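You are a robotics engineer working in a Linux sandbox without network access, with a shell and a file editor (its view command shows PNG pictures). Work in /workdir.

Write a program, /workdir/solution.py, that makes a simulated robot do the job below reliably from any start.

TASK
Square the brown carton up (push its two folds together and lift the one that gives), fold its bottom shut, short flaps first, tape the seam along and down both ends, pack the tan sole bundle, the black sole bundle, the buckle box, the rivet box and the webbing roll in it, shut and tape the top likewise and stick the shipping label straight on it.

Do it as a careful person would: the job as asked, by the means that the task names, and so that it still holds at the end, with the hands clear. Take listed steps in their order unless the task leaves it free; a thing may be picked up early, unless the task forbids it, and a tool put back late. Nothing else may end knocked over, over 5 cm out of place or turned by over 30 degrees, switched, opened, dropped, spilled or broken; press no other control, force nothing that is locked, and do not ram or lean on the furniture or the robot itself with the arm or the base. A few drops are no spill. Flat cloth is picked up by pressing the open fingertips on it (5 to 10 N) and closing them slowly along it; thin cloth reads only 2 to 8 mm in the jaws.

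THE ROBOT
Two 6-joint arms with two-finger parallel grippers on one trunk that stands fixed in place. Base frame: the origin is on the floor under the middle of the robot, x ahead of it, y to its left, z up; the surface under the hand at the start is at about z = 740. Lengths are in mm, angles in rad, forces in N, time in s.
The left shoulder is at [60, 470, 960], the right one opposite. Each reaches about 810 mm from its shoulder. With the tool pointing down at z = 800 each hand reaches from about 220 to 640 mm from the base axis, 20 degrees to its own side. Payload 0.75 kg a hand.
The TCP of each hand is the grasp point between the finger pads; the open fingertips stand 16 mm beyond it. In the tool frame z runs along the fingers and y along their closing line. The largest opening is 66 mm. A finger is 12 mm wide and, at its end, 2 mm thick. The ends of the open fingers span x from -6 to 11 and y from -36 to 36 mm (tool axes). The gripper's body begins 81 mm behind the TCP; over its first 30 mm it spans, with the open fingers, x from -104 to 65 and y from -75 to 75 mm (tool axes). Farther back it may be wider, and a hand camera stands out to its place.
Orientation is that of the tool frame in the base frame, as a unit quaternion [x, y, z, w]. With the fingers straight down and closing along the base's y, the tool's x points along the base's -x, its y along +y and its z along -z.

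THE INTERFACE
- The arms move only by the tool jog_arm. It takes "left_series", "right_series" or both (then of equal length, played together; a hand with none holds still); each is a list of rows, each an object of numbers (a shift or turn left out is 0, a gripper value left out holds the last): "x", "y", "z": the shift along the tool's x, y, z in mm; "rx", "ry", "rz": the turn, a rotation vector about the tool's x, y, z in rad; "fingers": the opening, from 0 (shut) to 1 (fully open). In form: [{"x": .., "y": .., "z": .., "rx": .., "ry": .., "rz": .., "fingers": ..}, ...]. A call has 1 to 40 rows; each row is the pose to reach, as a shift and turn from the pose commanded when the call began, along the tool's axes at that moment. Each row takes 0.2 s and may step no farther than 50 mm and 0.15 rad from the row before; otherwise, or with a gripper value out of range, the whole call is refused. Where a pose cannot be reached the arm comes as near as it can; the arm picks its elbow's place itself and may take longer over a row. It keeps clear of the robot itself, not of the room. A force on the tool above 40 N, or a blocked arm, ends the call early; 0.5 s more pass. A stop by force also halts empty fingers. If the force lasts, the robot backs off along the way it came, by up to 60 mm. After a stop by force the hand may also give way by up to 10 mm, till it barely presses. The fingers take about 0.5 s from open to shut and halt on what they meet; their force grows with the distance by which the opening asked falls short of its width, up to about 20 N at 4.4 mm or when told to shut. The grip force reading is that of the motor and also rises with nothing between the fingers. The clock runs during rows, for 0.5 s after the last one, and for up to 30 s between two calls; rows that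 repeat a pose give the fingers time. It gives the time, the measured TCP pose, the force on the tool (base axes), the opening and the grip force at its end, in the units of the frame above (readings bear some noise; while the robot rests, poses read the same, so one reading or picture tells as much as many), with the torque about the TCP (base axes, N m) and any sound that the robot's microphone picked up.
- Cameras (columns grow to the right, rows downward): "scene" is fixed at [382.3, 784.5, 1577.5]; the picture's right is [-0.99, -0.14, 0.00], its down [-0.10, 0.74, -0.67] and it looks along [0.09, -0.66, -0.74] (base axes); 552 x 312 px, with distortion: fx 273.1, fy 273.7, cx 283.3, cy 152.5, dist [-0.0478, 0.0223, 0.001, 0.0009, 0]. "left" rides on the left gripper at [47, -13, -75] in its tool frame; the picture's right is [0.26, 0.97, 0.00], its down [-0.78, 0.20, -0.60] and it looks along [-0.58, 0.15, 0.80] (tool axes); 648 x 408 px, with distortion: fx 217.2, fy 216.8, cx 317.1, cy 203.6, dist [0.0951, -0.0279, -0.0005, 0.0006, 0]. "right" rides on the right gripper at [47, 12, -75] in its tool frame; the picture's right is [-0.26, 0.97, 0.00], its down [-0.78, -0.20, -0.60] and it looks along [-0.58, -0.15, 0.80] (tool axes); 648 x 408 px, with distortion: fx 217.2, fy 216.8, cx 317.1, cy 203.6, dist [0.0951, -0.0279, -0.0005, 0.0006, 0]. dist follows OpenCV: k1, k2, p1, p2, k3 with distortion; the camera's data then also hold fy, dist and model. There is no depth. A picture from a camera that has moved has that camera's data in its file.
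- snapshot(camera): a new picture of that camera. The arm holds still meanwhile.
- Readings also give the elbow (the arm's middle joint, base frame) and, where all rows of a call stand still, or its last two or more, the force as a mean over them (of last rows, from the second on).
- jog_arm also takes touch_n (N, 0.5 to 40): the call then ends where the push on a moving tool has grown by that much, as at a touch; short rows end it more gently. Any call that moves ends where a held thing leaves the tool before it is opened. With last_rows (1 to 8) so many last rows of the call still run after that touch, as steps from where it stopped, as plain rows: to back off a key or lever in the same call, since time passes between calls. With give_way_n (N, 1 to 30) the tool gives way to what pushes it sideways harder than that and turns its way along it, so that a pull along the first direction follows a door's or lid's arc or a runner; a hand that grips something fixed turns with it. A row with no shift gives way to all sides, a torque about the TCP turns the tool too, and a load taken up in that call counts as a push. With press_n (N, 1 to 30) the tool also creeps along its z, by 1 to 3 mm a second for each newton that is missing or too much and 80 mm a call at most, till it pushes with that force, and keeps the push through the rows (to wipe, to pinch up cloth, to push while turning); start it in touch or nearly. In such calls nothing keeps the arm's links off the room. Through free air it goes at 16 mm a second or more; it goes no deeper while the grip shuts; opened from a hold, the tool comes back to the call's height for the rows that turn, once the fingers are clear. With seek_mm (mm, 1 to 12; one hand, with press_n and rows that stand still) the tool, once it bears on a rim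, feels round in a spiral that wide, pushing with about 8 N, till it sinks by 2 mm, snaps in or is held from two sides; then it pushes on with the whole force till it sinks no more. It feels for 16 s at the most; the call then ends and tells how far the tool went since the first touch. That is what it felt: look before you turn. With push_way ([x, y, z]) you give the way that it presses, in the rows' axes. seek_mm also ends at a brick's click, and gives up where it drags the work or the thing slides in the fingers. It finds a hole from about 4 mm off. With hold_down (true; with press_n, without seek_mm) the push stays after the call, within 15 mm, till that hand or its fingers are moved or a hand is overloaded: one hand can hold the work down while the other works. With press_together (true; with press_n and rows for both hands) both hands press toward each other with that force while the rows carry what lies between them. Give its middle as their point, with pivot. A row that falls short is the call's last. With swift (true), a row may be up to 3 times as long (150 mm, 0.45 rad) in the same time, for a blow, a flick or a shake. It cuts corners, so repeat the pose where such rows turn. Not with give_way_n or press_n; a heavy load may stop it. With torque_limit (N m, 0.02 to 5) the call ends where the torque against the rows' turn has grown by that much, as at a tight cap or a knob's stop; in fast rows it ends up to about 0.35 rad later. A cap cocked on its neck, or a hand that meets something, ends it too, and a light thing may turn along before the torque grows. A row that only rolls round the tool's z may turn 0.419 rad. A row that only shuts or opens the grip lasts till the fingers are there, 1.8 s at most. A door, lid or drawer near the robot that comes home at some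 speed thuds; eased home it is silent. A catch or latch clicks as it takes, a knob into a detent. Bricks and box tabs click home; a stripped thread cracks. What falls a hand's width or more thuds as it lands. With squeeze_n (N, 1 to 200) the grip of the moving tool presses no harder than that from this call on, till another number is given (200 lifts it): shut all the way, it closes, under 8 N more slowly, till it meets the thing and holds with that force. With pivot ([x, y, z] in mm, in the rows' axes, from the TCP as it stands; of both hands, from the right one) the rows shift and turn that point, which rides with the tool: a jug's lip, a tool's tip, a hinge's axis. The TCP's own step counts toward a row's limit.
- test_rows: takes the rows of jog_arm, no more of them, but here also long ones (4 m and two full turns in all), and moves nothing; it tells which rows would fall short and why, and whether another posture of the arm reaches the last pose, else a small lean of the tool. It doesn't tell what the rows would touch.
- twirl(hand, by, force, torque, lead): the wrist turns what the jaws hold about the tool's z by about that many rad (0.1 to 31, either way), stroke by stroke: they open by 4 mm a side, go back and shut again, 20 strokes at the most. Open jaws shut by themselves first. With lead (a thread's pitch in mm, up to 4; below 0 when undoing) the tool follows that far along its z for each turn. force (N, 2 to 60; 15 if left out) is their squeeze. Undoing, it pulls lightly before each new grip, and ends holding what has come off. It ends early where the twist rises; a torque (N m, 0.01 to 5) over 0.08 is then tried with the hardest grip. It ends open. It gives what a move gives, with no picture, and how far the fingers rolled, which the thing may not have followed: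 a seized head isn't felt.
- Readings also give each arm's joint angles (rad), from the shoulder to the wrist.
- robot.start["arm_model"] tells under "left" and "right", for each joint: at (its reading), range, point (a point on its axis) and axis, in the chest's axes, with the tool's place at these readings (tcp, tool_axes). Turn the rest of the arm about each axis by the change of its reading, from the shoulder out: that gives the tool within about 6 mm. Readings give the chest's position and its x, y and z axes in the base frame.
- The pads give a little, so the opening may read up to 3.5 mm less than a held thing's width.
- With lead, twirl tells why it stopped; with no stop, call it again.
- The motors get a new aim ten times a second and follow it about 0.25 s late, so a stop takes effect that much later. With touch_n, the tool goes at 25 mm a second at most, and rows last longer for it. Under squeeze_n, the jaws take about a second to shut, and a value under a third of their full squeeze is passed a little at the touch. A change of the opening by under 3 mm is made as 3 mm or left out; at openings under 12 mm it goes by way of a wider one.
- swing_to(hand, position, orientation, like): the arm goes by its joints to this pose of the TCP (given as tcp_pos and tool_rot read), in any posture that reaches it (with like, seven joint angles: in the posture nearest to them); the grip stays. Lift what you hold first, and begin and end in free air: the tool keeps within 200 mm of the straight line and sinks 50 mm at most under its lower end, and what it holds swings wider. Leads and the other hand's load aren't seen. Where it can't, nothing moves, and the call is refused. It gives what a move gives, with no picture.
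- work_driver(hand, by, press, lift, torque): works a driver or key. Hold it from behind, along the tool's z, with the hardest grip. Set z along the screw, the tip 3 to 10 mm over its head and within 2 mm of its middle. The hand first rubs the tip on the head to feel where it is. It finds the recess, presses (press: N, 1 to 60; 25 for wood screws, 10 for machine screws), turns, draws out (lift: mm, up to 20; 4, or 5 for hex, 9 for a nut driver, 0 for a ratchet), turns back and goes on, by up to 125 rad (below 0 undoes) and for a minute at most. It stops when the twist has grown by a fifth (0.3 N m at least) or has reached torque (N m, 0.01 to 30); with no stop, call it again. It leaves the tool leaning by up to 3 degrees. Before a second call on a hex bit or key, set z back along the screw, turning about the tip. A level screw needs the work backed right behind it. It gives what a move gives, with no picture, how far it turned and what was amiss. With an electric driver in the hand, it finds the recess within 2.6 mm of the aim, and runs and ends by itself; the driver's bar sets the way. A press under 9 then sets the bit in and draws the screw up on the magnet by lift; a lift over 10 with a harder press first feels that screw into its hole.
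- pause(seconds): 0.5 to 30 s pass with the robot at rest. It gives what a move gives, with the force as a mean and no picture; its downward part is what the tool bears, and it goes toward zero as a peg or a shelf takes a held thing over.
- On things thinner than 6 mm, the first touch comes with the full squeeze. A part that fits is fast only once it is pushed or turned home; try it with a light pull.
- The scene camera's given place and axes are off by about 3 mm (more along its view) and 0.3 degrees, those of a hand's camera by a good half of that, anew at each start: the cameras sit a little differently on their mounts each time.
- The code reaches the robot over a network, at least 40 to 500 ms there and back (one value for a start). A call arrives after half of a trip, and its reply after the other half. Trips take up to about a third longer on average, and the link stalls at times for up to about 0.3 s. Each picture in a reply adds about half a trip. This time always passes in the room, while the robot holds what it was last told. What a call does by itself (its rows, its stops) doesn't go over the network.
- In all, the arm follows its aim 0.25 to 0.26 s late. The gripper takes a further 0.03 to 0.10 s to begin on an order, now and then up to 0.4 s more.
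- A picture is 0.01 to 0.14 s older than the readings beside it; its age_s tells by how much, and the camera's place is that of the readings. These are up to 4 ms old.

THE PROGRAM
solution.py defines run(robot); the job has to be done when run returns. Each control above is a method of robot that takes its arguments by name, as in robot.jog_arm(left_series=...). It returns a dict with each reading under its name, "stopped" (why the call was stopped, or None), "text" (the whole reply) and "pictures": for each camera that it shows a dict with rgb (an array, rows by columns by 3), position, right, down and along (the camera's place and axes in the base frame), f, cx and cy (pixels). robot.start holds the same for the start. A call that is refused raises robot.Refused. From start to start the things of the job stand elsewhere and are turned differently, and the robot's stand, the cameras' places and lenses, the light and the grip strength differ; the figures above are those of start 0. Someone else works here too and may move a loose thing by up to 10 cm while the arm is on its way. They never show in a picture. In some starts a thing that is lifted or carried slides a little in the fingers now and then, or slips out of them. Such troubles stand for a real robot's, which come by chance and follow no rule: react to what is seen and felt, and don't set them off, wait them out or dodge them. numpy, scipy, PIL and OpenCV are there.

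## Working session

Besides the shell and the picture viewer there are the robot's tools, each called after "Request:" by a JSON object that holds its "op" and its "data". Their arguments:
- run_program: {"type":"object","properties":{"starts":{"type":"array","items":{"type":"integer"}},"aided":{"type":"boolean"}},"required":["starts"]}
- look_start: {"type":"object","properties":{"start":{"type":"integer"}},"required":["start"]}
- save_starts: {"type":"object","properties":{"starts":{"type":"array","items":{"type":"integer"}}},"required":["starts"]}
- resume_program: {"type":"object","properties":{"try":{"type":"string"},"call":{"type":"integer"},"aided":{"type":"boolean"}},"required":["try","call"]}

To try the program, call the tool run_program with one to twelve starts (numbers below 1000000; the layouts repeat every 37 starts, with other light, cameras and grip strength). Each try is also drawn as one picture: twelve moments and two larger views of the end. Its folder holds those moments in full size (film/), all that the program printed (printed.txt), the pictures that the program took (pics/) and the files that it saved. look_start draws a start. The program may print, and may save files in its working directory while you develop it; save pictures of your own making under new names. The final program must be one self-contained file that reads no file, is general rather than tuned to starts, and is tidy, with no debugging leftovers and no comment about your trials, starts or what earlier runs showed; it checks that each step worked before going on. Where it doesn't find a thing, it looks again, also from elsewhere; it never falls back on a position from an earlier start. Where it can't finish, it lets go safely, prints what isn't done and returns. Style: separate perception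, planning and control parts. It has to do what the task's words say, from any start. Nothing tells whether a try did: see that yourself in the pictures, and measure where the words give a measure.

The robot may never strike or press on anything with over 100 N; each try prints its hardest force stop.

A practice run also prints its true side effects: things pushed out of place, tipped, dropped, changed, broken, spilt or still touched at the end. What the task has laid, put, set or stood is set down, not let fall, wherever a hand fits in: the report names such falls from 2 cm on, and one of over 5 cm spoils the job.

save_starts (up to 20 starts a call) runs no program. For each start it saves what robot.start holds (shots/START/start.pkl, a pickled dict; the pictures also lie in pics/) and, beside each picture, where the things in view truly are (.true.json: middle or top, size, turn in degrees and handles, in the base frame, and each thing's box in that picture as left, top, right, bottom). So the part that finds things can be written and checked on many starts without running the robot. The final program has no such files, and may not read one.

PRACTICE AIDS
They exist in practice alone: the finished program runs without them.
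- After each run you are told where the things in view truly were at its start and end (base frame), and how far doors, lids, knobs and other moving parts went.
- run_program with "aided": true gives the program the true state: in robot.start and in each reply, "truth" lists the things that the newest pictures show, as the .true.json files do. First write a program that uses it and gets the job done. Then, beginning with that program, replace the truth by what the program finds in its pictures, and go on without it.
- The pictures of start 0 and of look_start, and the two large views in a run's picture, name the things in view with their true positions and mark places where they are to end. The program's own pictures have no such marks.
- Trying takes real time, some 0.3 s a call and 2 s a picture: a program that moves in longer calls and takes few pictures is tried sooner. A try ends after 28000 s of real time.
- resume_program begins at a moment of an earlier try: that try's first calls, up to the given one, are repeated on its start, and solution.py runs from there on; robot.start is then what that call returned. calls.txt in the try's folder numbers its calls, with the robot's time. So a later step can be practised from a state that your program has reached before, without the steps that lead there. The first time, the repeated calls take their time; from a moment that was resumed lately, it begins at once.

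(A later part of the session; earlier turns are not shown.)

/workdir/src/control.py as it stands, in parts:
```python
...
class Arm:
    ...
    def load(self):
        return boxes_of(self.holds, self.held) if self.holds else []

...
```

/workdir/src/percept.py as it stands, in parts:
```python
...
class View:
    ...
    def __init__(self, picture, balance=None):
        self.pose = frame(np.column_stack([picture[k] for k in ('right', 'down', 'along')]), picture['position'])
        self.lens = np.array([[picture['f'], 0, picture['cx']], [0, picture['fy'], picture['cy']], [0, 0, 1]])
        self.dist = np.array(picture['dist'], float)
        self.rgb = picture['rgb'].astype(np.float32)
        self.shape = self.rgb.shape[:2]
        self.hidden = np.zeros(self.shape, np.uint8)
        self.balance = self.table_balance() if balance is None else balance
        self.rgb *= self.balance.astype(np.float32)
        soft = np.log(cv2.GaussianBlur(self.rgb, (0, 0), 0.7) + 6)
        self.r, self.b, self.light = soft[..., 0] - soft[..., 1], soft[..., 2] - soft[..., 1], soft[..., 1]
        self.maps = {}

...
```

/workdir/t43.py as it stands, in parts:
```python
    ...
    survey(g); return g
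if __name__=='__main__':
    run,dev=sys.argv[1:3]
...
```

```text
truly, at the start (base frame, mm): brown carton middle [431.0, 90.0, 742.0], turned -97.0 degrees; tan sole bundle middle [493.0, -246.0, 768.0], turned -94.0 degrees; brown carton inside top [387.0, 96.0, 823.0], turned -97.0 degrees; black sole bundle middle [482.0, -335.0, 768.0], turned -94.0 degrees; buckle box middle [648.0, -257.0, 767.0], turned -101.0 degrees; rivet box middle [639.0, -334.0, 765.0], turned -101.0 degrees; webbing roll middle [614.0, -415.0, 761.0], turned -97.0 degrees; shipping label middle [582.0, 460.0, 824.0], turned -91.0 degrees; brown carton left bottom flap middle [348.0, 131.0, 748.0], turned to 0.0 degrees (shut 90.0, open 0.0); brown carton front bottom flap middle [340.0, 101.0, 742.0], turned to 0.0 degrees (shut 90.0, open 0.0); brown carton back bottom flap middle [321.0, -57.0, 751.0], turned to 0.0 degrees (shut 90.0, open 0.0); brown carton back wall middle [411.0, -69.0, 751.0], turned to 178.0 degrees (shut 90.0, open 0.0); brown carton left wall middle [435.0, 120.0, 748.0], turned to 2.0 degrees (shut 90.0, open 0.0); brown carton back top flap middle [502.0, -80.0, 751.0], turned to 0.0 degrees (shut 90.0, open 0.0); brown carton left top flap middle [522.0, 109.0, 748.0], turned to 0.0 degrees (shut 90.0, open 0.0); brown carton front top flap middle [522.0, 79.0, 742.0], turned to 0.0 degrees (shut 90.0, open 0.0)
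truly, at the end (base frame, mm): brown carton middle [447.0, -74.0, 792.0], turned -129.0 degrees; shipping label middle [354.0, -2.0, 845.0], turned -39.0 degrees; red tape gun middle [507.0, 316.0, 778.0], turned 0.0 degrees; tape and label board middle [515.0, 387.0, 744.0], turned -91.0 degrees; brown carton right top flap middle [338.0, -78.0, 839.0], turned to 90.0 degrees (shut 90.0, open 0.0); brown carton right wall middle [313.0, -109.0, 792.0], turned to 90.0 degrees (shut 90.0, open 0.0); sample board middle [549.0, -328.0, 744.0], turned -97.0 degrees; label feeder middle [608.0, 459.0, 786.0], turned -91.0 degrees; brown carton front top flap middle [415.0, -48.0, 843.0], turned to 90.3 degrees (shut 90.0, open 0.0); brown carton left top flap middle [427.0, 33.0, 839.0], turned to 90.0 degrees (shut 90.0, open 0.0); brown carton left wall middle [453.0, 65.0, 792.0], turned to 90.0 degrees (shut 90.0, open 0.0); brown carton back top flap middle [351.0, 4.0, 843.0], turned to 90.2 degrees (shut 90.0, open 0.0); brown carton back wall middle [319.0, 29.0, 792.0], turned to 90.0 degrees (shut 90.0, open 0.0)
truly, parts that move: brown carton left bottom flap turns from 90 (shut) to 0 (open) degrees: 0 at the start, 0 to 130.8 on the way, 89.8 at the end; brown carton front bottom flap turns from 90 (shut) to 0 (open) degrees: 0 at the start, -1.2 to 90.3 on the way, 90.1 at the end; brown carton back bottom flap turns from 90 (shut) to 0 (open) degrees: 0 at the start, -6.5 to 90.3 on the way, 90 at the end; brown carton back wall turns from 90 (shut) to 0 (open) degrees: 178 at the start, 45 to 178 on the way, 90 at the end; brown carton left wall turns from 90 (shut) to 0 (open) degrees: 2 at the start, 2 to 135 on the way, 90 at the end; brown carton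 back top flap turns from 90 (shut) to 0 (open) degrees: 0 at the start, -76.6 to 90.3 on the way, 90.2 at the end; brown carton left top flap turns from 90 (shut) to 0 (open) degrees: 0 at the start, 0 to 135.7 on the way, 90 at the end; brown carton front top flap turns from 90 (shut) to 0 (open) degrees: 0 at the start, -76.2 to 90.3 on the way, 90.3 at the end

start 381: the program ran to its end; ended at 1392 s after 721 calls; force stops 0; side effects: none; picture: runs/096_start381/film.png
truly, at the start (base frame, mm): brown carton middle [364.0, 94.0, 742.0], turned -93.0 degrees; tan sole bundle middle [387.0, -232.0, 768.0], turned -91.0 degrees; brown carton inside top [319.0, 96.0, 823.0], turned -93.0 degrees; black sole bundle middle [381.0, -322.0, 768.0], turned -91.0 degrees; buckle box middle [542.0, -235.0, 767.0], turned -98.0 degrees; rivet box middle [536.0, -313.0, 765.0], turned -98.0 degrees; webbing roll middle [516.0, -395.0, 761.0], turned -94.0 degrees; shipping label middle [490.0, 457.0, 824.0], turned -91.0 degrees; brown carton left wall middle [366.0, 124.0, 748.0], turned to 2.0 degrees (shut 90.0, open 0.0); brown carton left bottom flap middle [278.0, 129.0, 748.0], turned to 0.0 degrees (shut 90.0, open 0.0); brown carton front bottom flap middle [273.0, 99.0, 742.0], turned to 0.0 degrees (shut 90.0, open 0.0); brown carton left top flap middle [453.0, 120.0, 748.0], turned to 0.0 degrees (shut 90.0, open 0.0); brown carton front top flap middle [455.0, 89.0, 742.0], turned to 0.0 degrees (shut 90.0, open 0.0); brown carton back wall middle [356.0, -66.0, 751.0], turned to 178.0 degrees (shut 90.0, open 0.0); red tape gun middle [414.0, 309.0, 778.0], turned -1.0 degrees; sample board middle [446.0, -312.0, 744.0],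 turned -94.0 degrees
truly, at the end (base frame, mm): brown carton middle [449.0, -73.0, 792.0], turned -129.0 degrees; shipping label middle [352.0, 2.0, 845.0], turned -39.0 degrees; red tape gun middle [418.0, 311.0, 778.0], turned 0.0 degrees; tape and label board middle [423.0, 384.0, 744.0], turned -91.0 degrees; sample board middle [446.0, -312.0, 744.0], turned -94.0 degrees; label feeder middle [516.0, 456.0, 786.0], turned -91.0 degrees; brown carton right top flap middle [340.0, -77.0, 839.0], turned to 90.0 degrees (shut 90.0, open 0.0); brown carton right wall middle [314.0, -108.0, 792.0], turned to 89.7 degrees (shut 90.0, open 0.0); brown carton front top flap middle [417.0, -47.0, 843.0], turned to 90.3 degrees (shut 90.0, open 0.0); brown carton left top flap middle [430.0, 33.0, 839.0], turned to 90.0 degrees (shut 90.0, open 0.0); brown carton left wall middle [455.0, 65.0, 792.0], turned to 89.7 degrees (shut 90.0, open 0.0); brown carton back top flap middle [353.0, 4.0, 843.0], turned to 90.2 degrees (shut 90.0, open 0.0); brown carton back wall middle [321.0, 30.0, 792.0], turned to 90.3 degrees (shut 90.0, open 0.0)
truly, parts that move: brown carton left wall turns from 90 (shut) to 0 (open) degrees: 2 at the start, 2 to 135 on the way, 89.7 at the end; brown carton left bottom flap turns from 90 (shut) to 0 (open) degrees: 0 at the start, 0 to 128.2 on the way, 89.8 at the end; brown carton front bottom flap turns from 90 (shut) to 0 (open) degrees: 0 at the start, -0.7 to 90.3 on the way, 90 at the end; brown carton left top flap turns from 90 (shut) to 0 (open) degrees: 0 at the start, 0 to 135.7 on the way, 90 at the end; brown carton front top flap turns from 90 (shut) to 0 (open) degrees: 0 at the start, -76.9 to 90.3 on the way, 90.3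 at the end; brown carton back wall turns from 90 (shut) to 0 (open) degrees: 178 at the start, 45 to 178 on the way, 90.3 at the end; brown carton right wall turns from 90 (shut) to 0 (open) degrees: 2 at the start, 2 to 92.7 on the way, 89.7 at the end; brown carton right top flap turns from 90 (shut) to 0 (open) degrees: -0 at the start, -0 to 135.2 on the way, 90 at the end

start 384: the program ran to its end; ended at 1492 s after 735 calls; force stops 0; side effects: none; picture: runs/096_start384/film.png
truly, at the start (base frame, mm): brown carton middle [443.0, 199.0, 742.0], turned -91.0 degrees; tan sole bundle middle [403.0, -127.0, 768.0], turned -87.0 degrees; brown carton inside top [398.0, 200.0, 823.0], turned -91.0 degrees; black sole bundle middle [402.0, -217.0, 768.0], turned -87.0 degrees; buckle box middle [558.0, -120.0, 767.0], turned -94.0 degrees; rivet box middle [557.0, -198.0, 765.0], turned -94.0 degrees; webbing roll middle [542.0, -281.0, 761.0], turned -90.0 degrees; shipping label middle [550.0, 555.0, 824.0], turned -92.0 degrees; brown carton left bottom flap middle [356.0, 231.0, 748.0], turned to 0.0 degrees (shut 90.0, open 0.0); brown carton front bottom flap middle [352.0, 200.0, 742.0], turned to 0.0 degrees (shut 90.0, open 0.0); brown carton right bottom flap middle [353.0, 10.0, 745.0], turned to -0.0 degrees (shut 90.0, open 0.0); brown carton left wall middle [443.0, 229.0, 748.0], turned to 2.0 degrees (shut 90.0, open 0.0); brown carton back bottom flap middle [349.0, 41.0, 751.0], turned to 0.0 degrees (shut 90.0, open 0.0); sample board middle [467.0, -203.0, 744.0], turned -90.0 degrees; brown carton back wall middle [441.0, 39.0, 751.0], turned to 178.0 degrees (shut 90.0, open 0.0); brown carton left top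 flap middle [531.0, 228.0, 748.0], turned to 0.0 degrees (shut 90.0, open 0.0)
truly, at the end (base frame, mm): brown carton middle [443.0, 11.0, 792.0], turned -133.0 degrees; shipping label middle [354.0, 89.0, 845.0], turned -43.0 degrees; red tape gun middle [478.0, 408.0, 778.0], turned -2.0 degrees; brown carton left top flap middle [431.0, 119.0, 839.0], turned to 90.0 degrees (shut 90.0, open 0.0); brown carton back top flap middle [353.0, 94.0, 843.0], turned to 90.2 degrees (shut 90.0, open 0.0); tape and label board middle [483.0, 482.0, 744.0], turned -92.0 degrees; brown carton back wall middle [323.0, 122.0, 792.0], turned to 90.2 degrees (shut 90.0, open 0.0); brown carton left wall middle [459.0, 149.0, 792.0], turned to 89.8 degrees (shut 90.0, open 0.0); sample board middle [467.0, -203.0, 744.0], turned -90.0 degrees; label feeder middle [577.0, 554.0, 786.0], turned -92.0 degrees; brown carton front top flap middle [413.0, 39.0, 843.0], turned to 90.3 degrees (shut 90.0, open 0.0); brown carton right top flap middle [335.0, 14.0, 839.0], turned to 90.0 degrees (shut 90.0, open 0.0)
truly, parts that move: brown carton left bottom flap turns from 90 (shut) to 0 (open) degrees: 0 at the start, -0.3 to 135 on the way, 89.7 at the end; brown carton front bottom flap turns from 90 (shut) to 0 (open) degrees: 0 at the start, -0.6 to 90.3 on the way, 90 at the end; brown carton right bottom flap turns from 90 (shut) to 0 (open) degrees: -0 at the start, -0.1 to 132 on the way, 89.7 at the end; brown carton left wall turns from 90 (shut) to 0 (open) degrees: 2 at the start, 2 to 135 on the way, 89.8 at the end; brown carton back bottom flap turns from 90 (shut) to 0 (open) degrees: 0 at the start, -5.4 to 90.3 on the way, 90 at the end; brown carton back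 wall turns from 90 (shut) to 0 (open) degrees: 178 at the start, 45 to 178 on the way, 90.2 at the end; brown carton left top flap turns from 90 (shut) to 0 (open) degrees: 0 at the start, 0 to 134.8 on the way, 90 at the end; brown carton right wall turns from 90 (shut) to 0 (open) degrees: 2 at the start, 2 to 92.4 on the way, 89.8 at the end

start 387: the program ran to its end; ended at 1324 s after 731 calls; force stops 0; side effects: none; picture: runs/096_start387/film.png
truly, at the start (base frame, mm): tan sole bundle middle [491.0, -268.0, 768.0], turned -90.0 degrees; brown carton inside top [438.0, 63.0, 823.0], turned -96.0 degrees; black sole bundle middle [486.0, -358.0, 768.0], turned -90.0 degrees; buckle box middle [646.0, -270.0, 767.0], turned -97.0 degrees; rivet box middle [642.0, -348.0, 765.0], turned -97.0 degrees; webbing roll middle [622.0, -430.0, 761.0], turned -93.0 degrees; shipping label middle [561.0, 408.0, 824.0], turned -89.0 degrees; brown carton left bottom flap middle [398.0, 97.0, 748.0], turned to 0.0 degrees (shut 90.0, open 0.0); brown carton front bottom flap middle [391.0, 68.0, 742.0], turned to 0.0 degrees (shut 90.0, open 0.0); brown carton left wall middle [485.0, 88.0, 748.0], turned to 2.0 degrees (shut 90.0, open 0.0); brown carton back bottom flap middle [374.0, -91.0, 751.0], turned to 0.0 degrees (shut 90.0, open 0.0); red tape gun middle [493.0, 257.0, 778.0], turned 1.0 degrees; brown carton back wall middle [464.0, -101.0, 751.0], turned to 178.0 degrees (shut 90.0, open 0.0); brown carton left top flap middle [572.0, 78.0, 748.0], turned to 0.0 degrees (shut 90.0, open 0.0); brown carton front top flap middle [573.0, 48.0, 742.0], turned to 0.0 degrees (shut 90.0, open 0.0); tape and label board middle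 [498.0, 332.0, 744.0], turned -89.0 degrees
truly, at the end (base frame, mm): brown carton middle [451.0, -77.0, 792.0], turned -124.0 degrees; shipping label middle [348.0, -9.0, 845.0], turned -35.0 degrees; red tape gun middle [492.0, 260.0, 778.0], turned 2.0 degrees; tape and label board middle [498.0, 332.0, 744.0], turned -89.0 degrees; brown carton right top flap middle [343.0, -90.0, 839.0], turned to 90.0 degrees (shut 90.0, open 0.0); brown carton right wall middle [320.0, -123.0, 792.0], turned to 90.1 degrees (shut 90.0, open 0.0); label feeder middle [587.0, 409.0, 786.0], turned -89.0 degrees; sample board middle [552.0, -347.0, 744.0], turned -93.0 degrees; brown carton front top flap middle [417.0, -54.0, 843.0], turned to 90.3 degrees (shut 90.0, open 0.0); brown carton left top flap middle [424.0, 28.0, 839.0], turned to 90.0 degrees (shut 90.0, open 0.0); brown carton left wall middle [447.0, 61.0, 792.0], turned to 90.1 degrees (shut 90.0, open 0.0); brown carton back top flap middle [350.0, -7.0, 843.0], turned to 90.2 degrees (shut 90.0, open 0.0)
truly, parts that move: brown carton left bottom flap turns from 90 (shut) to 0 (open) degrees: 0 at the start, 0 to 132.2 on the way, 89.7 at the end; brown carton front bottom flap turns from 90 (shut) to 0 (open) degrees: 0 at the start, -1.5 to 90.3 on the way, 90 at the end; brown carton left wall turns from 90 (shut) to 0 (open) degrees: 2 at the start, 2 to 135 on the way, 90.1 at the end; brown carton back bottom flap turns from 90 (shut) to 0 (open) degrees: 0 at the start, -5.3 to 90.3 on the way, 90 at the end; brown carton back wall turns from 90 (shut) to 0 (open) degrees: 178 at the start, 45 to 178 on the way, 89.9 at the end; brown carton left top flap turns from 90 (shut) to 0 (open) degrees: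 0 at the start, 0 to 133.9 on the way, 90 at the end; brown carton front top flap turns from 90 (shut) to 0 (open) degrees: 0 at the start, -73.4 to 90.3 on the way, 90.3 at the end; brown carton right bottom flap turns from 90 (shut) to 0 (open) degrees: -0 at the start, -0 to 135.9 on the way, 89.7 at the end

start 390: the program ran to its end; ended at 1267 s after 756 calls; force stops 0; side effects: none; picture: runs/096_start390/film.png
truly, at the start (base frame, mm): brown carton middle [378.0, 49.0, 742.0], turned -87.0 degrees; tan sole bundle middle [359.0, -280.0, 768.0], turned -82.0 degrees; brown carton inside top [333.0, 46.0, 823.0], turned -87.0 degrees; black sole bundle middle [367.0, -369.0, 768.0], turned -82.0 degrees; buckle box middle [513.0, -259.0, 767.0], turned -89.0 degrees; rivet box middle [519.0, -336.0, 765.0], turned -89.0 degrees; webbing roll middle [512.0, -420.0, 761.0], turned -85.0 degrees; shipping label middle [503.0, 410.0, 824.0], turned -92.0 degrees; brown carton left wall middle [376.0, 79.0, 748.0], turned to 2.0 degrees (shut 90.0, open 0.0); brown carton left bottom flap middle [288.0, 73.0, 748.0], turned to 0.0 degrees (shut 90.0, open 0.0); brown carton front bottom flap middle [286.0, 43.0, 742.0], turned to 0.0 degrees (shut 90.0, open 0.0); brown carton left top flap middle [463.0, 84.0, 748.0], turned to 0.0 degrees (shut 90.0, open 0.0); brown carton front top flap middle [469.0, 54.0, 742.0], turned to 0.0 degrees (shut 90.0, open 0.0); red tape gun middle [427.0, 262.0, 778.0], turned -2.0 degrees; brown carton back wall middle [387.0, -111.0, 751.0], turned to 178.0 degrees (shut 90.0, open 0.0); brown carton back bottom flap middle [296.0, -117.0, 751.0], turned to 0.0 degrees (shut 90.0, open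 0.0)
truly, at the end (base frame, mm): brown carton middle [444.0, -72.0, 792.0], turned -127.0 degrees; shipping label middle [345.0, 1.0, 845.0], turned -38.0 degrees; red tape gun middle [430.0, 263.0, 778.0], turned 0.0 degrees; sample board middle [430.0, -349.0, 744.0], turned -85.0 degrees; tape and label board middle [436.0, 337.0, 744.0], turned -92.0 degrees; label feeder middle [529.0, 409.0, 786.0], turned -92.0 degrees; brown carton right top flap middle [336.0, -78.0, 839.0], turned to 90.0 degrees (shut 90.0, open 0.0); brown carton right wall middle [311.0, -111.0, 792.0], turned to 89.8 degrees (shut 90.0, open 0.0); brown carton front top flap middle [412.0, -47.0, 843.0], turned to 90.3 degrees (shut 90.0, open 0.0); brown carton left top flap middle [422.0, 35.0, 839.0], turned to 90.0 degrees (shut 90.0, open 0.0); brown carton left wall middle [447.0, 67.0, 792.0], turned to 89.8 degrees (shut 90.0, open 0.0); brown carton back top flap middle [346.0, 3.0, 843.0], turned to 90.2 degrees (shut 90.0, open 0.0); brown carton back wall middle [314.0, 28.0, 792.0], turned to 90.2 degrees (shut 90.0, open 0.0)
truly, parts that move: brown carton left wall turns from 90 (shut) to 0 (open) degrees: 2 at the start, 2 to 135 on the way, 89.8 at the end; brown carton left bottom flap turns from 90 (shut) to 0 (open) degrees: 0 at the start, 0 to 132.7 on the way, 89.7 at the end; brown carton front bottom flap turns from 90 (shut) to 0 (open) degrees: 0 at the start, -1.3 to 90.3 on the way, 90.1 at the end; brown carton left top flap turns from 90 (shut) to 0 (open) degrees: 0 at the start, 0 to 132.4 on the way, 90 at the end; brown carton front top flap turns from 90 (shut) to 0 (open) degrees: 0 at the start, -75.6 to 90.3 on the way, 90.3 at the end;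 brown carton back wall turns from 90 (shut) to 0 (open) degrees: 178 at the start, 45 to 178 on the way, 90.2 at the end; brown carton back bottom flap turns from 90 (shut) to 0 (open) degrees: 0 at the start, -4.8 to 90.3 on the way, 90 at the end; brown carton back top flap turns from 90 (shut) to 0 (open) degrees: 0 at the start, -74.1 to 90.3 on the way, 90.2 at the end

start 393: the program ran to its end; ended at 1383 s after 716 calls; force stops 0; side effects: none; picture: runs/096_start393/film.png
truly, at the start (base frame, mm): tan sole bundle middle [405.0, -199.0, 768.0], turned -87.0 degrees; brown carton inside top [422.0, 157.0, 823.0], turned -85.0 degrees; black sole bundle middle [405.0, -289.0, 768.0], turned -87.0 degrees; buckle box middle [560.0, -190.0, 767.0], turned -94.0 degrees; rivet box middle [560.0, -268.0, 765.0], turned -94.0 degrees; webbing roll middle [545.0, -352.0, 761.0], turned -90.0 degrees; shipping label middle [525.0, 510.0, 824.0], turned -90.0 degrees; brown carton left bottom flap middle [377.0, 184.0, 748.0], turned to 0.0 degrees (shut 90.0, open 0.0); brown carton front bottom flap middle [376.0, 154.0, 742.0], turned to 0.0 degrees (shut 90.0, open 0.0); brown carton left wall middle [464.0, 191.0, 748.0], turned to 2.0 degrees (shut 90.0, open 0.0); brown carton left top flap middle [552.0, 198.0, 748.0], turned to 0.0 degrees (shut 90.0, open 0.0); red tape gun middle [453.0, 361.0, 778.0], turned 0.0 degrees; brown carton back bottom flap middle [388.0, -6.0, 751.0], turned to 0.0 degrees (shut 90.0, open 0.0); brown carton front top flap middle [558.0, 168.0, 742.0], turned to 0.0 degrees (shut 90.0, open 0.0); brown carton back wall middle [479.0, 2.0, 751.0], turned to 178.0 degrees (shut 90.0, open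 0.0); brown carton back top flap middle [571.0, 9.0, 751.0], turned to 0.0 degrees (shut 90.0, open 0.0)
truly, at the end (base frame, mm): brown carton middle [448.0, -65.0, 792.0], turned -127.0 degrees; shipping label middle [349.0, 5.0, 845.0], turned -37.0 degrees; red tape gun middle [458.0, 361.0, 778.0], turned 1.0 degrees; tape and label board middle [460.0, 435.0, 744.0], turned -90.0 degrees; sample board middle [470.0, -274.0, 744.0], turned -90.0 degrees; brown carton right top flap middle [340.0, -74.0, 839.0], turned to 90.0 degrees (shut 90.0, open 0.0); label feeder middle [551.0, 510.0, 786.0], turned -90.0 degrees; brown carton right wall middle [315.0, -106.0, 792.0], turned to 89.4 degrees (shut 90.0, open 0.0); brown carton front top flap middle [416.0, -41.0, 843.0], turned to 90.3 degrees (shut 90.0, open 0.0); brown carton left top flap middle [425.0, 40.0, 839.0], turned to 90.0 degrees (shut 90.0, open 0.0); brown carton left wall middle [449.0, 73.0, 792.0], turned to 89.4 degrees (shut 90.0, open 0.0); brown carton back top flap middle [349.0, 7.0, 843.0], turned to 90.2 degrees (shut 90.0, open 0.0); brown carton back wall middle [317.0, 32.0, 792.0], turned to 90.6 degrees (shut 90.0, open 0.0)
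truly, parts that move: brown carton left bottom flap turns from 90 (shut) to 0 (open) degrees: 0 at the start, 0 to 137.2 on the way, 89.7 at the end; brown carton front bottom flap turns from 90 (shut) to 0 (open) degrees: 0 at the start, -1.8 to 90.3 on the way, 90 at the end; brown carton left wall turns from 90 (shut) to 0 (open) degrees: 2 at the start, 2 to 135 on the way, 89.4 at the end; brown carton left top flap turns from 90 (shut) to 0 (open) degrees: 0 at the start, 0 to 133.3 on the way, 90 at the end; brown carton back bottom flap turns from 90 (shut) to 0 (open) degrees: 0 at the start, -6.2 to 90.3 on the way, 90 at the end; brown carton front top flap turns from 90 (shut) to 0 (open) degrees: 0 at the start, -75.7 to 90.3 on the way, 90.3 at the end; brown carton back wall turns from 90 (shut) to 0 (open) degrees: 178 at the start, 45 to 178 on the way, 90.6 at the end; brown carton back top flap turns from 90 (shut) to 0 (open) degrees: 0 at the start, -78.9 to 90.3 on the way, 90.2 at the end

start 396: the program ran to its end; ended at 1281 s after 708 calls; force stops 0; side effects: none; picture: runs/096_start396/film.png
truly, at the start (base frame, mm): tan sole bundle middle [446.0, -252.0, 768.0], turned -74.0 degrees; brown carton inside top [415.0, 86.0, 823.0], turned -79.0 degrees; black sole bundle middle [466.0, -340.0, 768.0], turned -74.0 degrees; buckle box middle [595.0, -211.0, 767.0], turned -81.0 degrees; rivet box middle [613.0, -287.0, 765.0], turned -81.0 degrees; webbing roll middle [616.0, -371.0, 761.0], turned -77.0 degrees; shipping label middle [575.0, 460.0, 824.0], turned -90.0 degrees; brown carton left bottom flap middle [367.0, 108.0, 748.0], turned to 0.0 degrees (shut 90.0, open 0.0); brown carton front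 bottom flap middle [369.0, 78.0, 742.0], turned to 0.0 degrees (shut 90.0, open 0.0); brown carton left wall middle [453.0, 124.0, 748.0], turned to 2.0 degrees (shut 90.0, open 0.0); brown carton left top flap middle [539.0, 140.0, 748.0], turned to 0.0 degrees (shut 90.0, open 0.0); brown carton back bottom flap middle [398.0, -80.0, 751.0], turned to 0.0 degrees (shut 90.0, open 0.0); brown carton front top flap middle [549.0, 111.0, 742.0], turned to 0.0 degrees (shut 90.0, open 0.0); red tape gun middle [503.0, 311.0, 778.0], turned 0.0 degrees; brown carton back wall middle [488.0, -63.0, 751.0], turned to 178.0 degrees (shut 90.0, open 0.0); brown carton back top flap middle [578.0, -46.0, 751.0], turned to 0.0 degrees (shut 90.0, open 0.0)
truly, at the end (base frame, mm): brown carton middle [445.0, -76.0, 792.0], turned -134.0 degrees; shipping label middle [355.0, 2.0, 845.0], turned -45.0 degrees; red tape gun middle [511.0, 313.0, 778.0], turned 1.0 degrees; tape and label board middle [510.0, 385.0, 744.0], turned -90.0 degrees; sample board middle [526.0, -311.0, 744.0], turned -77.0 degrees; brown carton right top flap middle [337.0, -70.0, 839.0], turned to 90.0 degrees (shut 90.0, open 0.0); brown carton right wall middle [309.0, -99.0, 792.0], turned to 89.8 degrees (shut 90.0, open 0.0); label feeder middle [601.0, 460.0, 786.0], turned -90.0 degrees; brown carton front top flap middle [416.0, -48.0, 843.0], turned to 90.3 degrees (shut 90.0, open 0.0); brown carton left top flap middle [437.0, 32.0, 839.0], turned to 90.0 degrees (shut 90.0, open 0.0); brown carton back top flap middle [357.0, 10.0, 843.0], turned to 90.2 degrees (shut 90.0, open 0.0); brown carton back wall middle [328.0, 38.0, 792.0], turned to 90.2 degrees (shut 90.0, open 0.0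); brown carton left wall middle [465.0, 61.0, 792.0], turned to 89.8 degrees (shut 90.0, open 0.0)
truly, parts that move: brown carton left bottom flap turns from 90 (shut) to 0 (open) degrees: 0 at the start, 0 to 133 on the way, 89.8 at the end; brown carton front bottom flap turns from 90 (shut) to 0 (open) degrees: 0 at the start, 0 to 90.3 on the way, 90.1 at the end; brown carton left wall turns from 90 (shut) to 0 (open) degrees: 2 at the start, 2 to 135 on the way, 89.8 at the end; brown carton left top flap turns from 90 (shut) to 0 (open) degrees: 0 at the start, 0 to 135.7 on the way, 90 at the end; brown carton back bottom flap turns from 90 (shut) to 0 (open) degrees: 0 at the start, -5.9 to 90.3 on the way, 90 at the end; brown carton front top flap turns from 90 (shut) to 0 (open) degrees: 0 at the start, -75.4 to 90.3 on the way, 90.3 at the end; brown carton back wall turns from 90 (shut) to 0 (open) degrees: 178 at the start, 45 to 178 on the way, 90.2 at the end; brown carton back top flap turns from 90 (shut) to 0 (open) degrees: 0 at the start, -74.9 to 90.3 on the way, 90.2 at the end

start 399: the program ran to its end; ended at 1338 s after 729 calls; force stops 0; side effects: none; picture: runs/096_start399/film.png
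truly, at the start (base frame, mm): brown carton middle [386.0, 111.0, 742.0], turned -89.0 degrees; tan sole bundle middle [419.0, -218.0, 768.0], turned -86.0 degrees; brown carton inside top [341.0, 111.0, 823.0], turned -89.0 degrees; black sole bundle middle [420.0, -308.0, 768.0], turned -86.0 degrees; buckle box middle [574.0, -208.0, 767.0], turned -93.0 degrees; rivet box middle [575.0, -286.0, 765.0], turned -93.0 degrees; webbing roll middle [561.0, -369.0, 761.0], turned -89.0 degrees; shipping label middle [525.0, 460.0, 824.0], turned -90.0 degrees; brown carton left bottom flap middle [298.0, 140.0, 748.0], turned to 0.0 degrees (shut 90.0, open 0.0); brown carton left wall middle [386.0, 142.0, 748.0], turned to 2.0 degrees (shut 90.0, open 0.0); brown carton front bottom flap middle [295.0, 110.0, 742.0], turned to 0.0 degrees (shut 90.0, open 0.0); brown carton left top flap middle [473.0, 143.0, 748.0], turned to 0.0 degrees (shut 90.0, open 0.0); brown carton front top flap middle [477.0, 113.0, 742.0], turned to 0.0 degrees (shut 90.0, open 0.0); brown carton back bottom flap middle [297.0, -50.0, 751.0], turned to 0.0 degrees (shut 90.0, open 0.0); brown carton back wall middle [388.0, -48.0, 751.0], turned to 178.0 degrees (shut 90.0, open 0.0); brown carton back top flap middle [479.0, -47.0, 751.0], turned to 0.0 degrees (shut 90.0, open 0.0)
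truly, at the end (base frame, mm): brown carton middle [453.0, -72.0, 792.0], turned -129.0 degrees; shipping label middle [358.0, 3.0, 845.0], turned -39.0 degrees; red tape gun middle [457.0, 317.0, 778.0], turned 3.0 degrees; tape and label board middle [460.0, 385.0, 744.0], turned -90.0 degrees; sample board middle [485.0, -292.0, 744.0], turned -89.0 degrees; label feeder middle [551.0, 460.0, 786.0], turned -90.0 degrees; brown carton right top flap middle [344.0, -75.0, 839.0], turned to 90.0 degrees (shut 90.0, open 0.0); brown carton right wall middle [318.0, -107.0, 792.0], turned to 89.6 degrees (shut 90.0, open 0.0); brown carton front top flap middle [421.0, -46.0, 843.0], turned to 90.3 degrees (shut 90.0, open 0.0); brown carton left top flap middle [434.0, 35.0, 839.0], turned to 90.0 degrees (shut 90.0, open 0.0); brown carton left wall middle [460.0, 66.0, 792.0], turned to 89.6 degrees (shut 90.0, open 0.0); brown carton back top flap middle [357.0, 5.0, 843.0], turned to 90.2 degrees (shut 90.0, open 0.0); brown carton back wall middle [325.0, 31.0, 792.0], turned to 90.4 degrees (shut 90.0, open 0.0)
truly, parts that move: brown carton left bottom flap turns from 90 (shut) to 0 (open) degrees: 0 at the start, 0 to 135.7 on the way, 89.7 at the end; brown carton left wall turns from 90 (shut) to 0 (open) degrees: 2 at the start, 2 to 135 on the way, 89.6 at the end; brown carton front bottom flap turns from 90 (shut) to 0 (open) degrees: 0 at the start, -1.3 to 90.3 on the way, 90 at the end; brown carton left top flap turns from 90 (shut) to 0 (open) degrees: 0 at the start, 0 to 135.4 on the way, 90 at the end; brown carton front top flap turns from 90 (shut) to 0 (open) degrees: 0 at the start, -74.5 to 90.3 on the way, 90.3 at the end; brown carton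 back bottom flap turns from 90 (shut) to 0 (open) degrees: 0 at the start, -6.2 to 90.3 on the way, 90 at the end; brown carton back wall turns from 90 (shut) to 0 (open) degrees: 178 at the start, 45 to 178 on the way, 90.4 at the end; brown carton back top flap turns from 90 (shut) to 0 (open) degrees: 0 at the start, -78.3 to 90.3 on the way, 90.2 at the end

start 402: the program ran to its end; ended at 1250 s after 700 calls; force stops 0; side effects: none; picture: runs/096_start402/film.png
truly, at the start (base frame, mm): brown carton middle [440.0, 0.0, 742.0], turned -90.0 degrees; tan sole bundle middle [405.0, -350.0, 768.0], turned -87.0 degrees; brown carton inside top [395.0, 0.0, 823.0], turned -90.0 degrees; black sole bundle middle [405.0, -440.0, 768.0], turned -87.0 degrees; buckle box middle [560.0, -342.0, 767.0], turned -94.0 degrees; rivet box middle [560.0, -420.0, 765.0], turned -94.0 degrees; webbing roll middle [545.0, -503.0, 761.0], turned -90.0 degrees; shipping label middle [525.0, 360.0, 824.0], turned -90.0 degrees; brown carton left bottom flap middle [353.0, 30.0, 748.0], turned to 0.0 degrees (shut 90.0, open 0.0); brown carton front bottom flap middle [349.0, 0.0, 742.0], turned to 0.0 degrees (shut 90.0, open 0.0); brown carton left wall middle [440.0, 30.0, 748.0], turned to 2.0 degrees (shut 90.0, open 0.0); sample board middle [470.0, -425.0, 744.0], turned -90.0 degrees; red tape gun middle [454.0, 210.0, 778.0], turned 0.0 degrees; brown carton left top flap middle [527.0, 30.0, 748.0], turned to 0.0 degrees (shut 90.0, open 0.0); brown carton right bottom flap middle [353.0, -190.0, 745.0], turned to -0.0 degrees (shut 90.0, open 0.0); brown carton right wall middle [440.0, -190.0, 745.0], turned to 2.0 degrees (shut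 90.0, open 0.0)
truly, at the end (base frame, mm): brown carton middle [439.0, -100.0, 792.0], turned -132.0 degrees; shipping label middle [351.0, -23.0, 845.0], turned -43.0 degrees; sample board middle [470.0, -425.0, 744.0], turned -90.0 degrees; tape and label board middle [460.0, 285.0, 744.0], turned -90.0 degrees; brown carton right top flap middle [331.0, -98.0, 839.0], turned to 90.0 degrees (shut 90.0, open 0.0); label feeder middle [551.0, 360.0, 786.0], turned -90.0 degrees; red tape gun middle [455.0, 212.0, 778.0], turned 0.0 degrees; brown carton right wall middle [304.0, -128.0, 792.0], turned to 90.1 degrees (shut 90.0, open 0.0); brown carton front top flap middle [409.0, -73.0, 843.0], turned to 90.3 degrees (shut 90.0, open 0.0); brown carton back top flap middle [348.0, -17.0, 843.0], turned to 90.2 degrees (shut 90.0, open 0.0); brown carton left top flap middle [426.0, 8.0, 839.0], turned to 90.0 degrees (shut 90.0, open 0.0)
truly, parts that move: brown carton left bottom flap turns from 90 (shut) to 0 (open) degrees: 0 at the start, -0.8 to 132.2 on the way, 89.8 at the end; brown carton front bottom flap turns from 90 (shut) to 0 (open) degrees: 0 at the start, -0.8 to 90.3 on the way, 90 at the end; brown carton left wall turns from 90 (shut) to 0 (open) degrees: 2 at the start, 2 to 135 on the way, 90.1 at the end; brown carton left top flap turns from 90 (shut) to 0 (open) degrees: 0 at the start, 0 to 135.5 on the way, 90 at the end; brown carton right bottom flap turns from 90 (shut) to 0 (open) degrees: -0 at the start, -0 to 136.8 on the way, 89.7 at the end; brown carton right wall turns from 90 (shut) to 0 (open) degrees: 2 at the start, 2 to 92.4 on the way, 90.1 at the end; brown carton back bottom flap turns from 90 (shut) to 0 (open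) degrees: 0 at the start, -6.1 to 90.3 on the way, 90 at the end; brown carton back wall turns from 90 (shut) to 0 (open) degrees: 178 at the start, 45 to 178 on the way, 89.9 at the end
```

```bash
cd /workdir && ls runs/096_start370 && ls runs/096_start370/pics | wc -l && ls runs/096_start370/pics | sed -n 1,12p && ls runs/096_start370/film && sed -n 1,8p runs/096_start370/calls.txt && cat vlib.py | head -60; cat runs/096_start*/printed.txt; cmp solution.py keep/final_096.py && echo same
```

```text
calls.txt
film
film.png
pics
printed.txt
solution.py
344
000_left.json
000_left.png
000_right.json
000_right.png
000_scene.json
000_scene.png
002_left.json
002_left.png
003_right.json
003_right.png
004_scene.json
004_scene.png
00_0s.png
01_100s.png
02_195s.png
03_379s.png
04_538s.png
05_732s.png
06_908s.png
07_1118s.png
08_1176s.png
09_1292s.png
10_1454s.png
11_1588s.png
1 2.4 s jog_arm
2 2.8 s snapshot
3 3.4 s snapshot
4 4.0 s snapshot
5 7.1 s jog_arm
6 7.5 s snapshot
7 8.1 s snapshot
8 13.7 s jog_arm
import pickle,numpy as np,cv2,sys,glob,types
for f in ('kin','percept','plan','control','job','dev'): exec(compile(open(f'/workdir/src/{f}.py').read(),f'/workdir/src/{f}.py','exec'))
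spy=types.SimpleNamespace(now={},truth={},shear=2.0,n=0,t=0)
def load(run):
    """pictures of a run with the readings before them"""
    lg=pickle.load(open(f'/workdir/runs/{run}/log.pkl','rb')); out=[]; last=None; truth={}
    for e in lg:
        r=e['reply']; now={t['name']:t for t in r.get('truth',[])}; truth=dict(truth,**now)
        if 'left_joint angles' in r: last=r
        for c,p in r['cams'].items():
            out.append(dict(n=e['n'],cam=c,meta=p,file=f'/workdir/runs/{run}/p{e["n"]:03d}_{c}.png',reading=last,truth=truth,now=now,state=e.get('state'),tag=e.get('tag')))
    return out
def rig_of(s):
    r=Rig(types.SimpleNamespace(start=s['reading']))
    if s['state']: restore(r,s['state'])
    r.take(s['reading']); spy.now,spy.truth=s['now'],s['truth']; return r
def pic(s): return dict(s['meta'],rgb=cv2.imread(s['file'])[:,:,::-1])
def view_of(s,things=False):
    r=rig_of(s); v=r.eyes.view(s['cam'],pic(s))
    if things: v.hide(r.bench.things(*r.bench.packed)+[place(a.pose,b) for a in r.arms.values() for b in a.load])
    return v
def draw(v,parts,scale=1,wire=False):
    im=np.clip(v.rgb,0,255).astype(np.uint8)[:,:,::-1].copy(); im[v.hidden>0]=im[v.hidden>0]//2+np.uint8([40,0,0])
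    im=cv2.resize(im,None,fx=scale,fy=scale,interpolation=cv2.INTER_CUBIC)
    for c,solids in parts:
        if wire:
            pairs=edges_of(solids); share=np.tile(np.linspace(0,1,25),len(pairs)); pairs=np.repeat(pairs,25,0)
        else: pairs,share,normal=v.outline(solids)
        if not len(pairs): continue
        px,ok=v.project(along_edges(np.concatenate(solids),pairs,share))
        for u in px[ok]: cv2.circle(im,tuple(np.round((u+.5)*scale-.5).astype(int).tolist()),0 if wire else 1,(255,0,255),-1)
    return im
def tile(ims,cols,path):
    H=max(i.shape[0] for i in ims);W=max(i.shape[1] for i in ims); M=np.zeros(((len(ims)+cols-1)//cols*H,cols*W,3),np.uint8)
    for k,i in enumerate(ims): M[k//cols*H:k//cols*H+i.shape[0],k%cols*W:k%cols*W+i.shape[1]]=i
    cv2.imwrite(path,M)
def grey(a): return cv2.cvtColor(np.clip(128+127*a,0,255).astype(np.uint8),cv2.COLOR_GRAY2BGR)
def face(v,F,x0,x1,y0,y1,px=3,step=20):
    """picture rectified on the xy plane of frame F (x right, y up)"""
    Y,X=np.meshgrid(np.arange(y1,y0,-1/px),np.arange(x0,x1,1/px),indexing='ij')
    p,ok=v.project(place(F,np.dstack([X,Y,0*X]).reshape(-1,3))); p=np.where(ok[:,None],p,-50).reshape(*X.shape,2)
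    im=np.clip(v.sample(v.rgb,p),0,255).astype(np.uint8)[:,:,::-1].copy()
    for y in range(int(np.ceil(y0/step)*step),int(y1),step):
        r=int((y1-y)*px); cv2.putText(im,str(y),(0,r+4),0,.35,(0,255,255),1)
        for x in range(int(np.ceil(x0/step)*step),int(x1),step): cv2.circle(im,(int((x-x0)*px),r),1,(0,255,255),-1)
    for x in range(int(np.ceil(x0/step)*step),int(x1),step): cv2.putText(im,str(x),(int((x-x0)*px)-10,10),0,.35,(0,255,255),1)
    return im
Trouble: the fingers have missed the webbing roll
same
```

View /workdir/runs/096_start370/film.png

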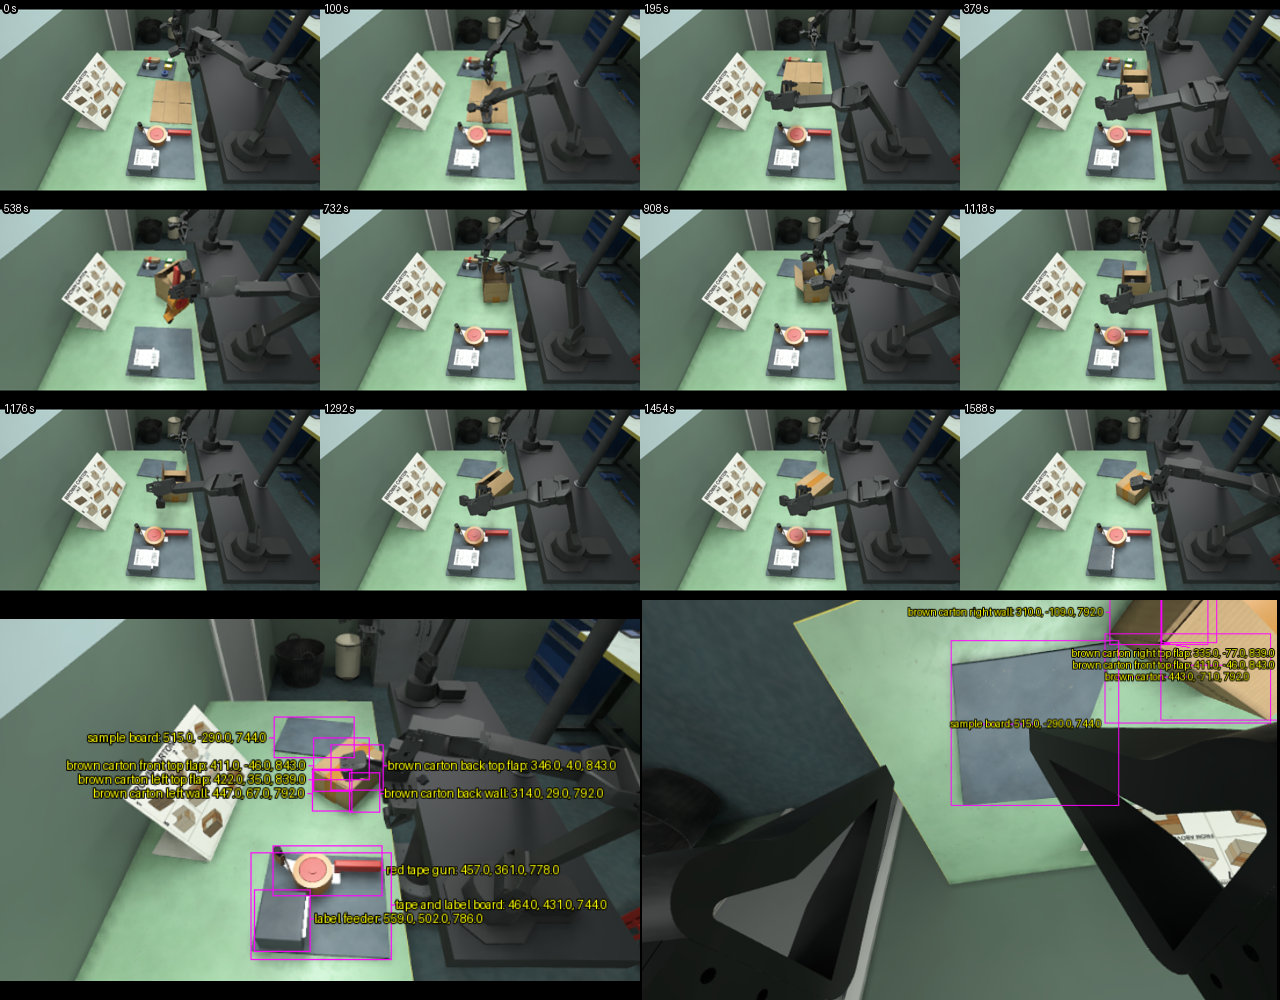

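```bash
cd /workdir && cat runs/096_start370/pics/002_left.json | head -c 700; echo; cat > endviews.py <<'E'
"""endviews.py OUT RUN... : last left/right inspection pictures of each run, cropped round the carton"""
import sys,glob,json,cv2,numpy as np,os
def crop(f,P,half=170,size=320):
    m=json.load(open(f[:-4]+'.json')); im=cv2.imread(f)
    d=np.array(P)-m['position']; z=d@np.array(m['along']); u=m['cx']+m['f']*(d@np.array(m['right']))/z; v=m['cy']+m['f']*(d@np.array(m['down']))/z
    r=half*m['f']/z; s=size/(2*r)
    return cv2.warpAffine(im,np.float32([[s,0,size/2-s*u],[0,s,size*0.4-s*v]]),(size,int(size*0.8)),flags=cv2.INTER_CUBIC)
def centre(f):
    im=cv2.imread(f); hsv=cv2.cvtColor(im,cv2.COLOR_BGR2HSV)
    m=((hsv[...,0]>6)&(hsv[...,0]<24)&(hsv[...,1]>60)&(hsv[...,2]>35)).astype(np.uint8)
    m=cv2.morphologyEx(m,cv2.MORPH_CLOSE,np.ones((5,5),np.uint8)); m=cv2.morphologyEx(m,cv2.MORPH_OPEN,np.ones((7,7),np.uint8))
    n,l,st,c=cv2.connectedComponentsWithStats(m); k=1+np.argmax(st[1:,4]); x,y,w,h=st[k,:4]
    s=min(300/w,240/h); u,v=x+w/2,y+h/2
    return cv2.warpAffine(im,np.float32([[s,0,160-s*u],[0,s,128-s*v]]),(320,256),flags=cv2.INTER_CUBIC)
if __name__=='__main__':
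    ims=[]
    for run in sys.argv[2:]:
        for cam in ('left','right'):
            f=sorted(glob.glob(f'runs/{run}/pics/*_{cam}.png'),key=lambda p:int(os.path.basename(p).split('_')[0]))[-1]
            im=centre(f); cv2.putText(im,run[-3:]+' '+cam,(3,14),0,.5,(0,255,255),1); ims.append(im)
    cols=4; H,W=ims[0].shape[:2]; M=np.zeros(((len(ims)+cols-1)//cols*H,cols*W,3),np.uint8)
    for k,i in enumerate(ims): M[k//cols*H:k//cols*H+H,k%cols*W:k%cols*W+W]=i
    cv2.imwrite(sys.argv[1],M)
E
R=($(ls runs | grep ^096_)); python3 endviews.py v/end_a.png ${R[@]:0:6}; python3 endviews.py v/end_b.png ${R[@]:6:6}
```

```text
{"position": [333.5, 386.4, 1150.8], "right": [-0.2582, 0.9661, 0.0077], "down": [0.7756, 0.2025, 0.5978], "along": [0.5759, 0.1603, -0.8016], "f": 217.2, "cx": 317.1, "cy": 203.6, "fy": 216.8, "dist": [0.0951, -0.0279, -0.0005, 0.0006, 0], "model": "radial", "age_s": 0.022}
```

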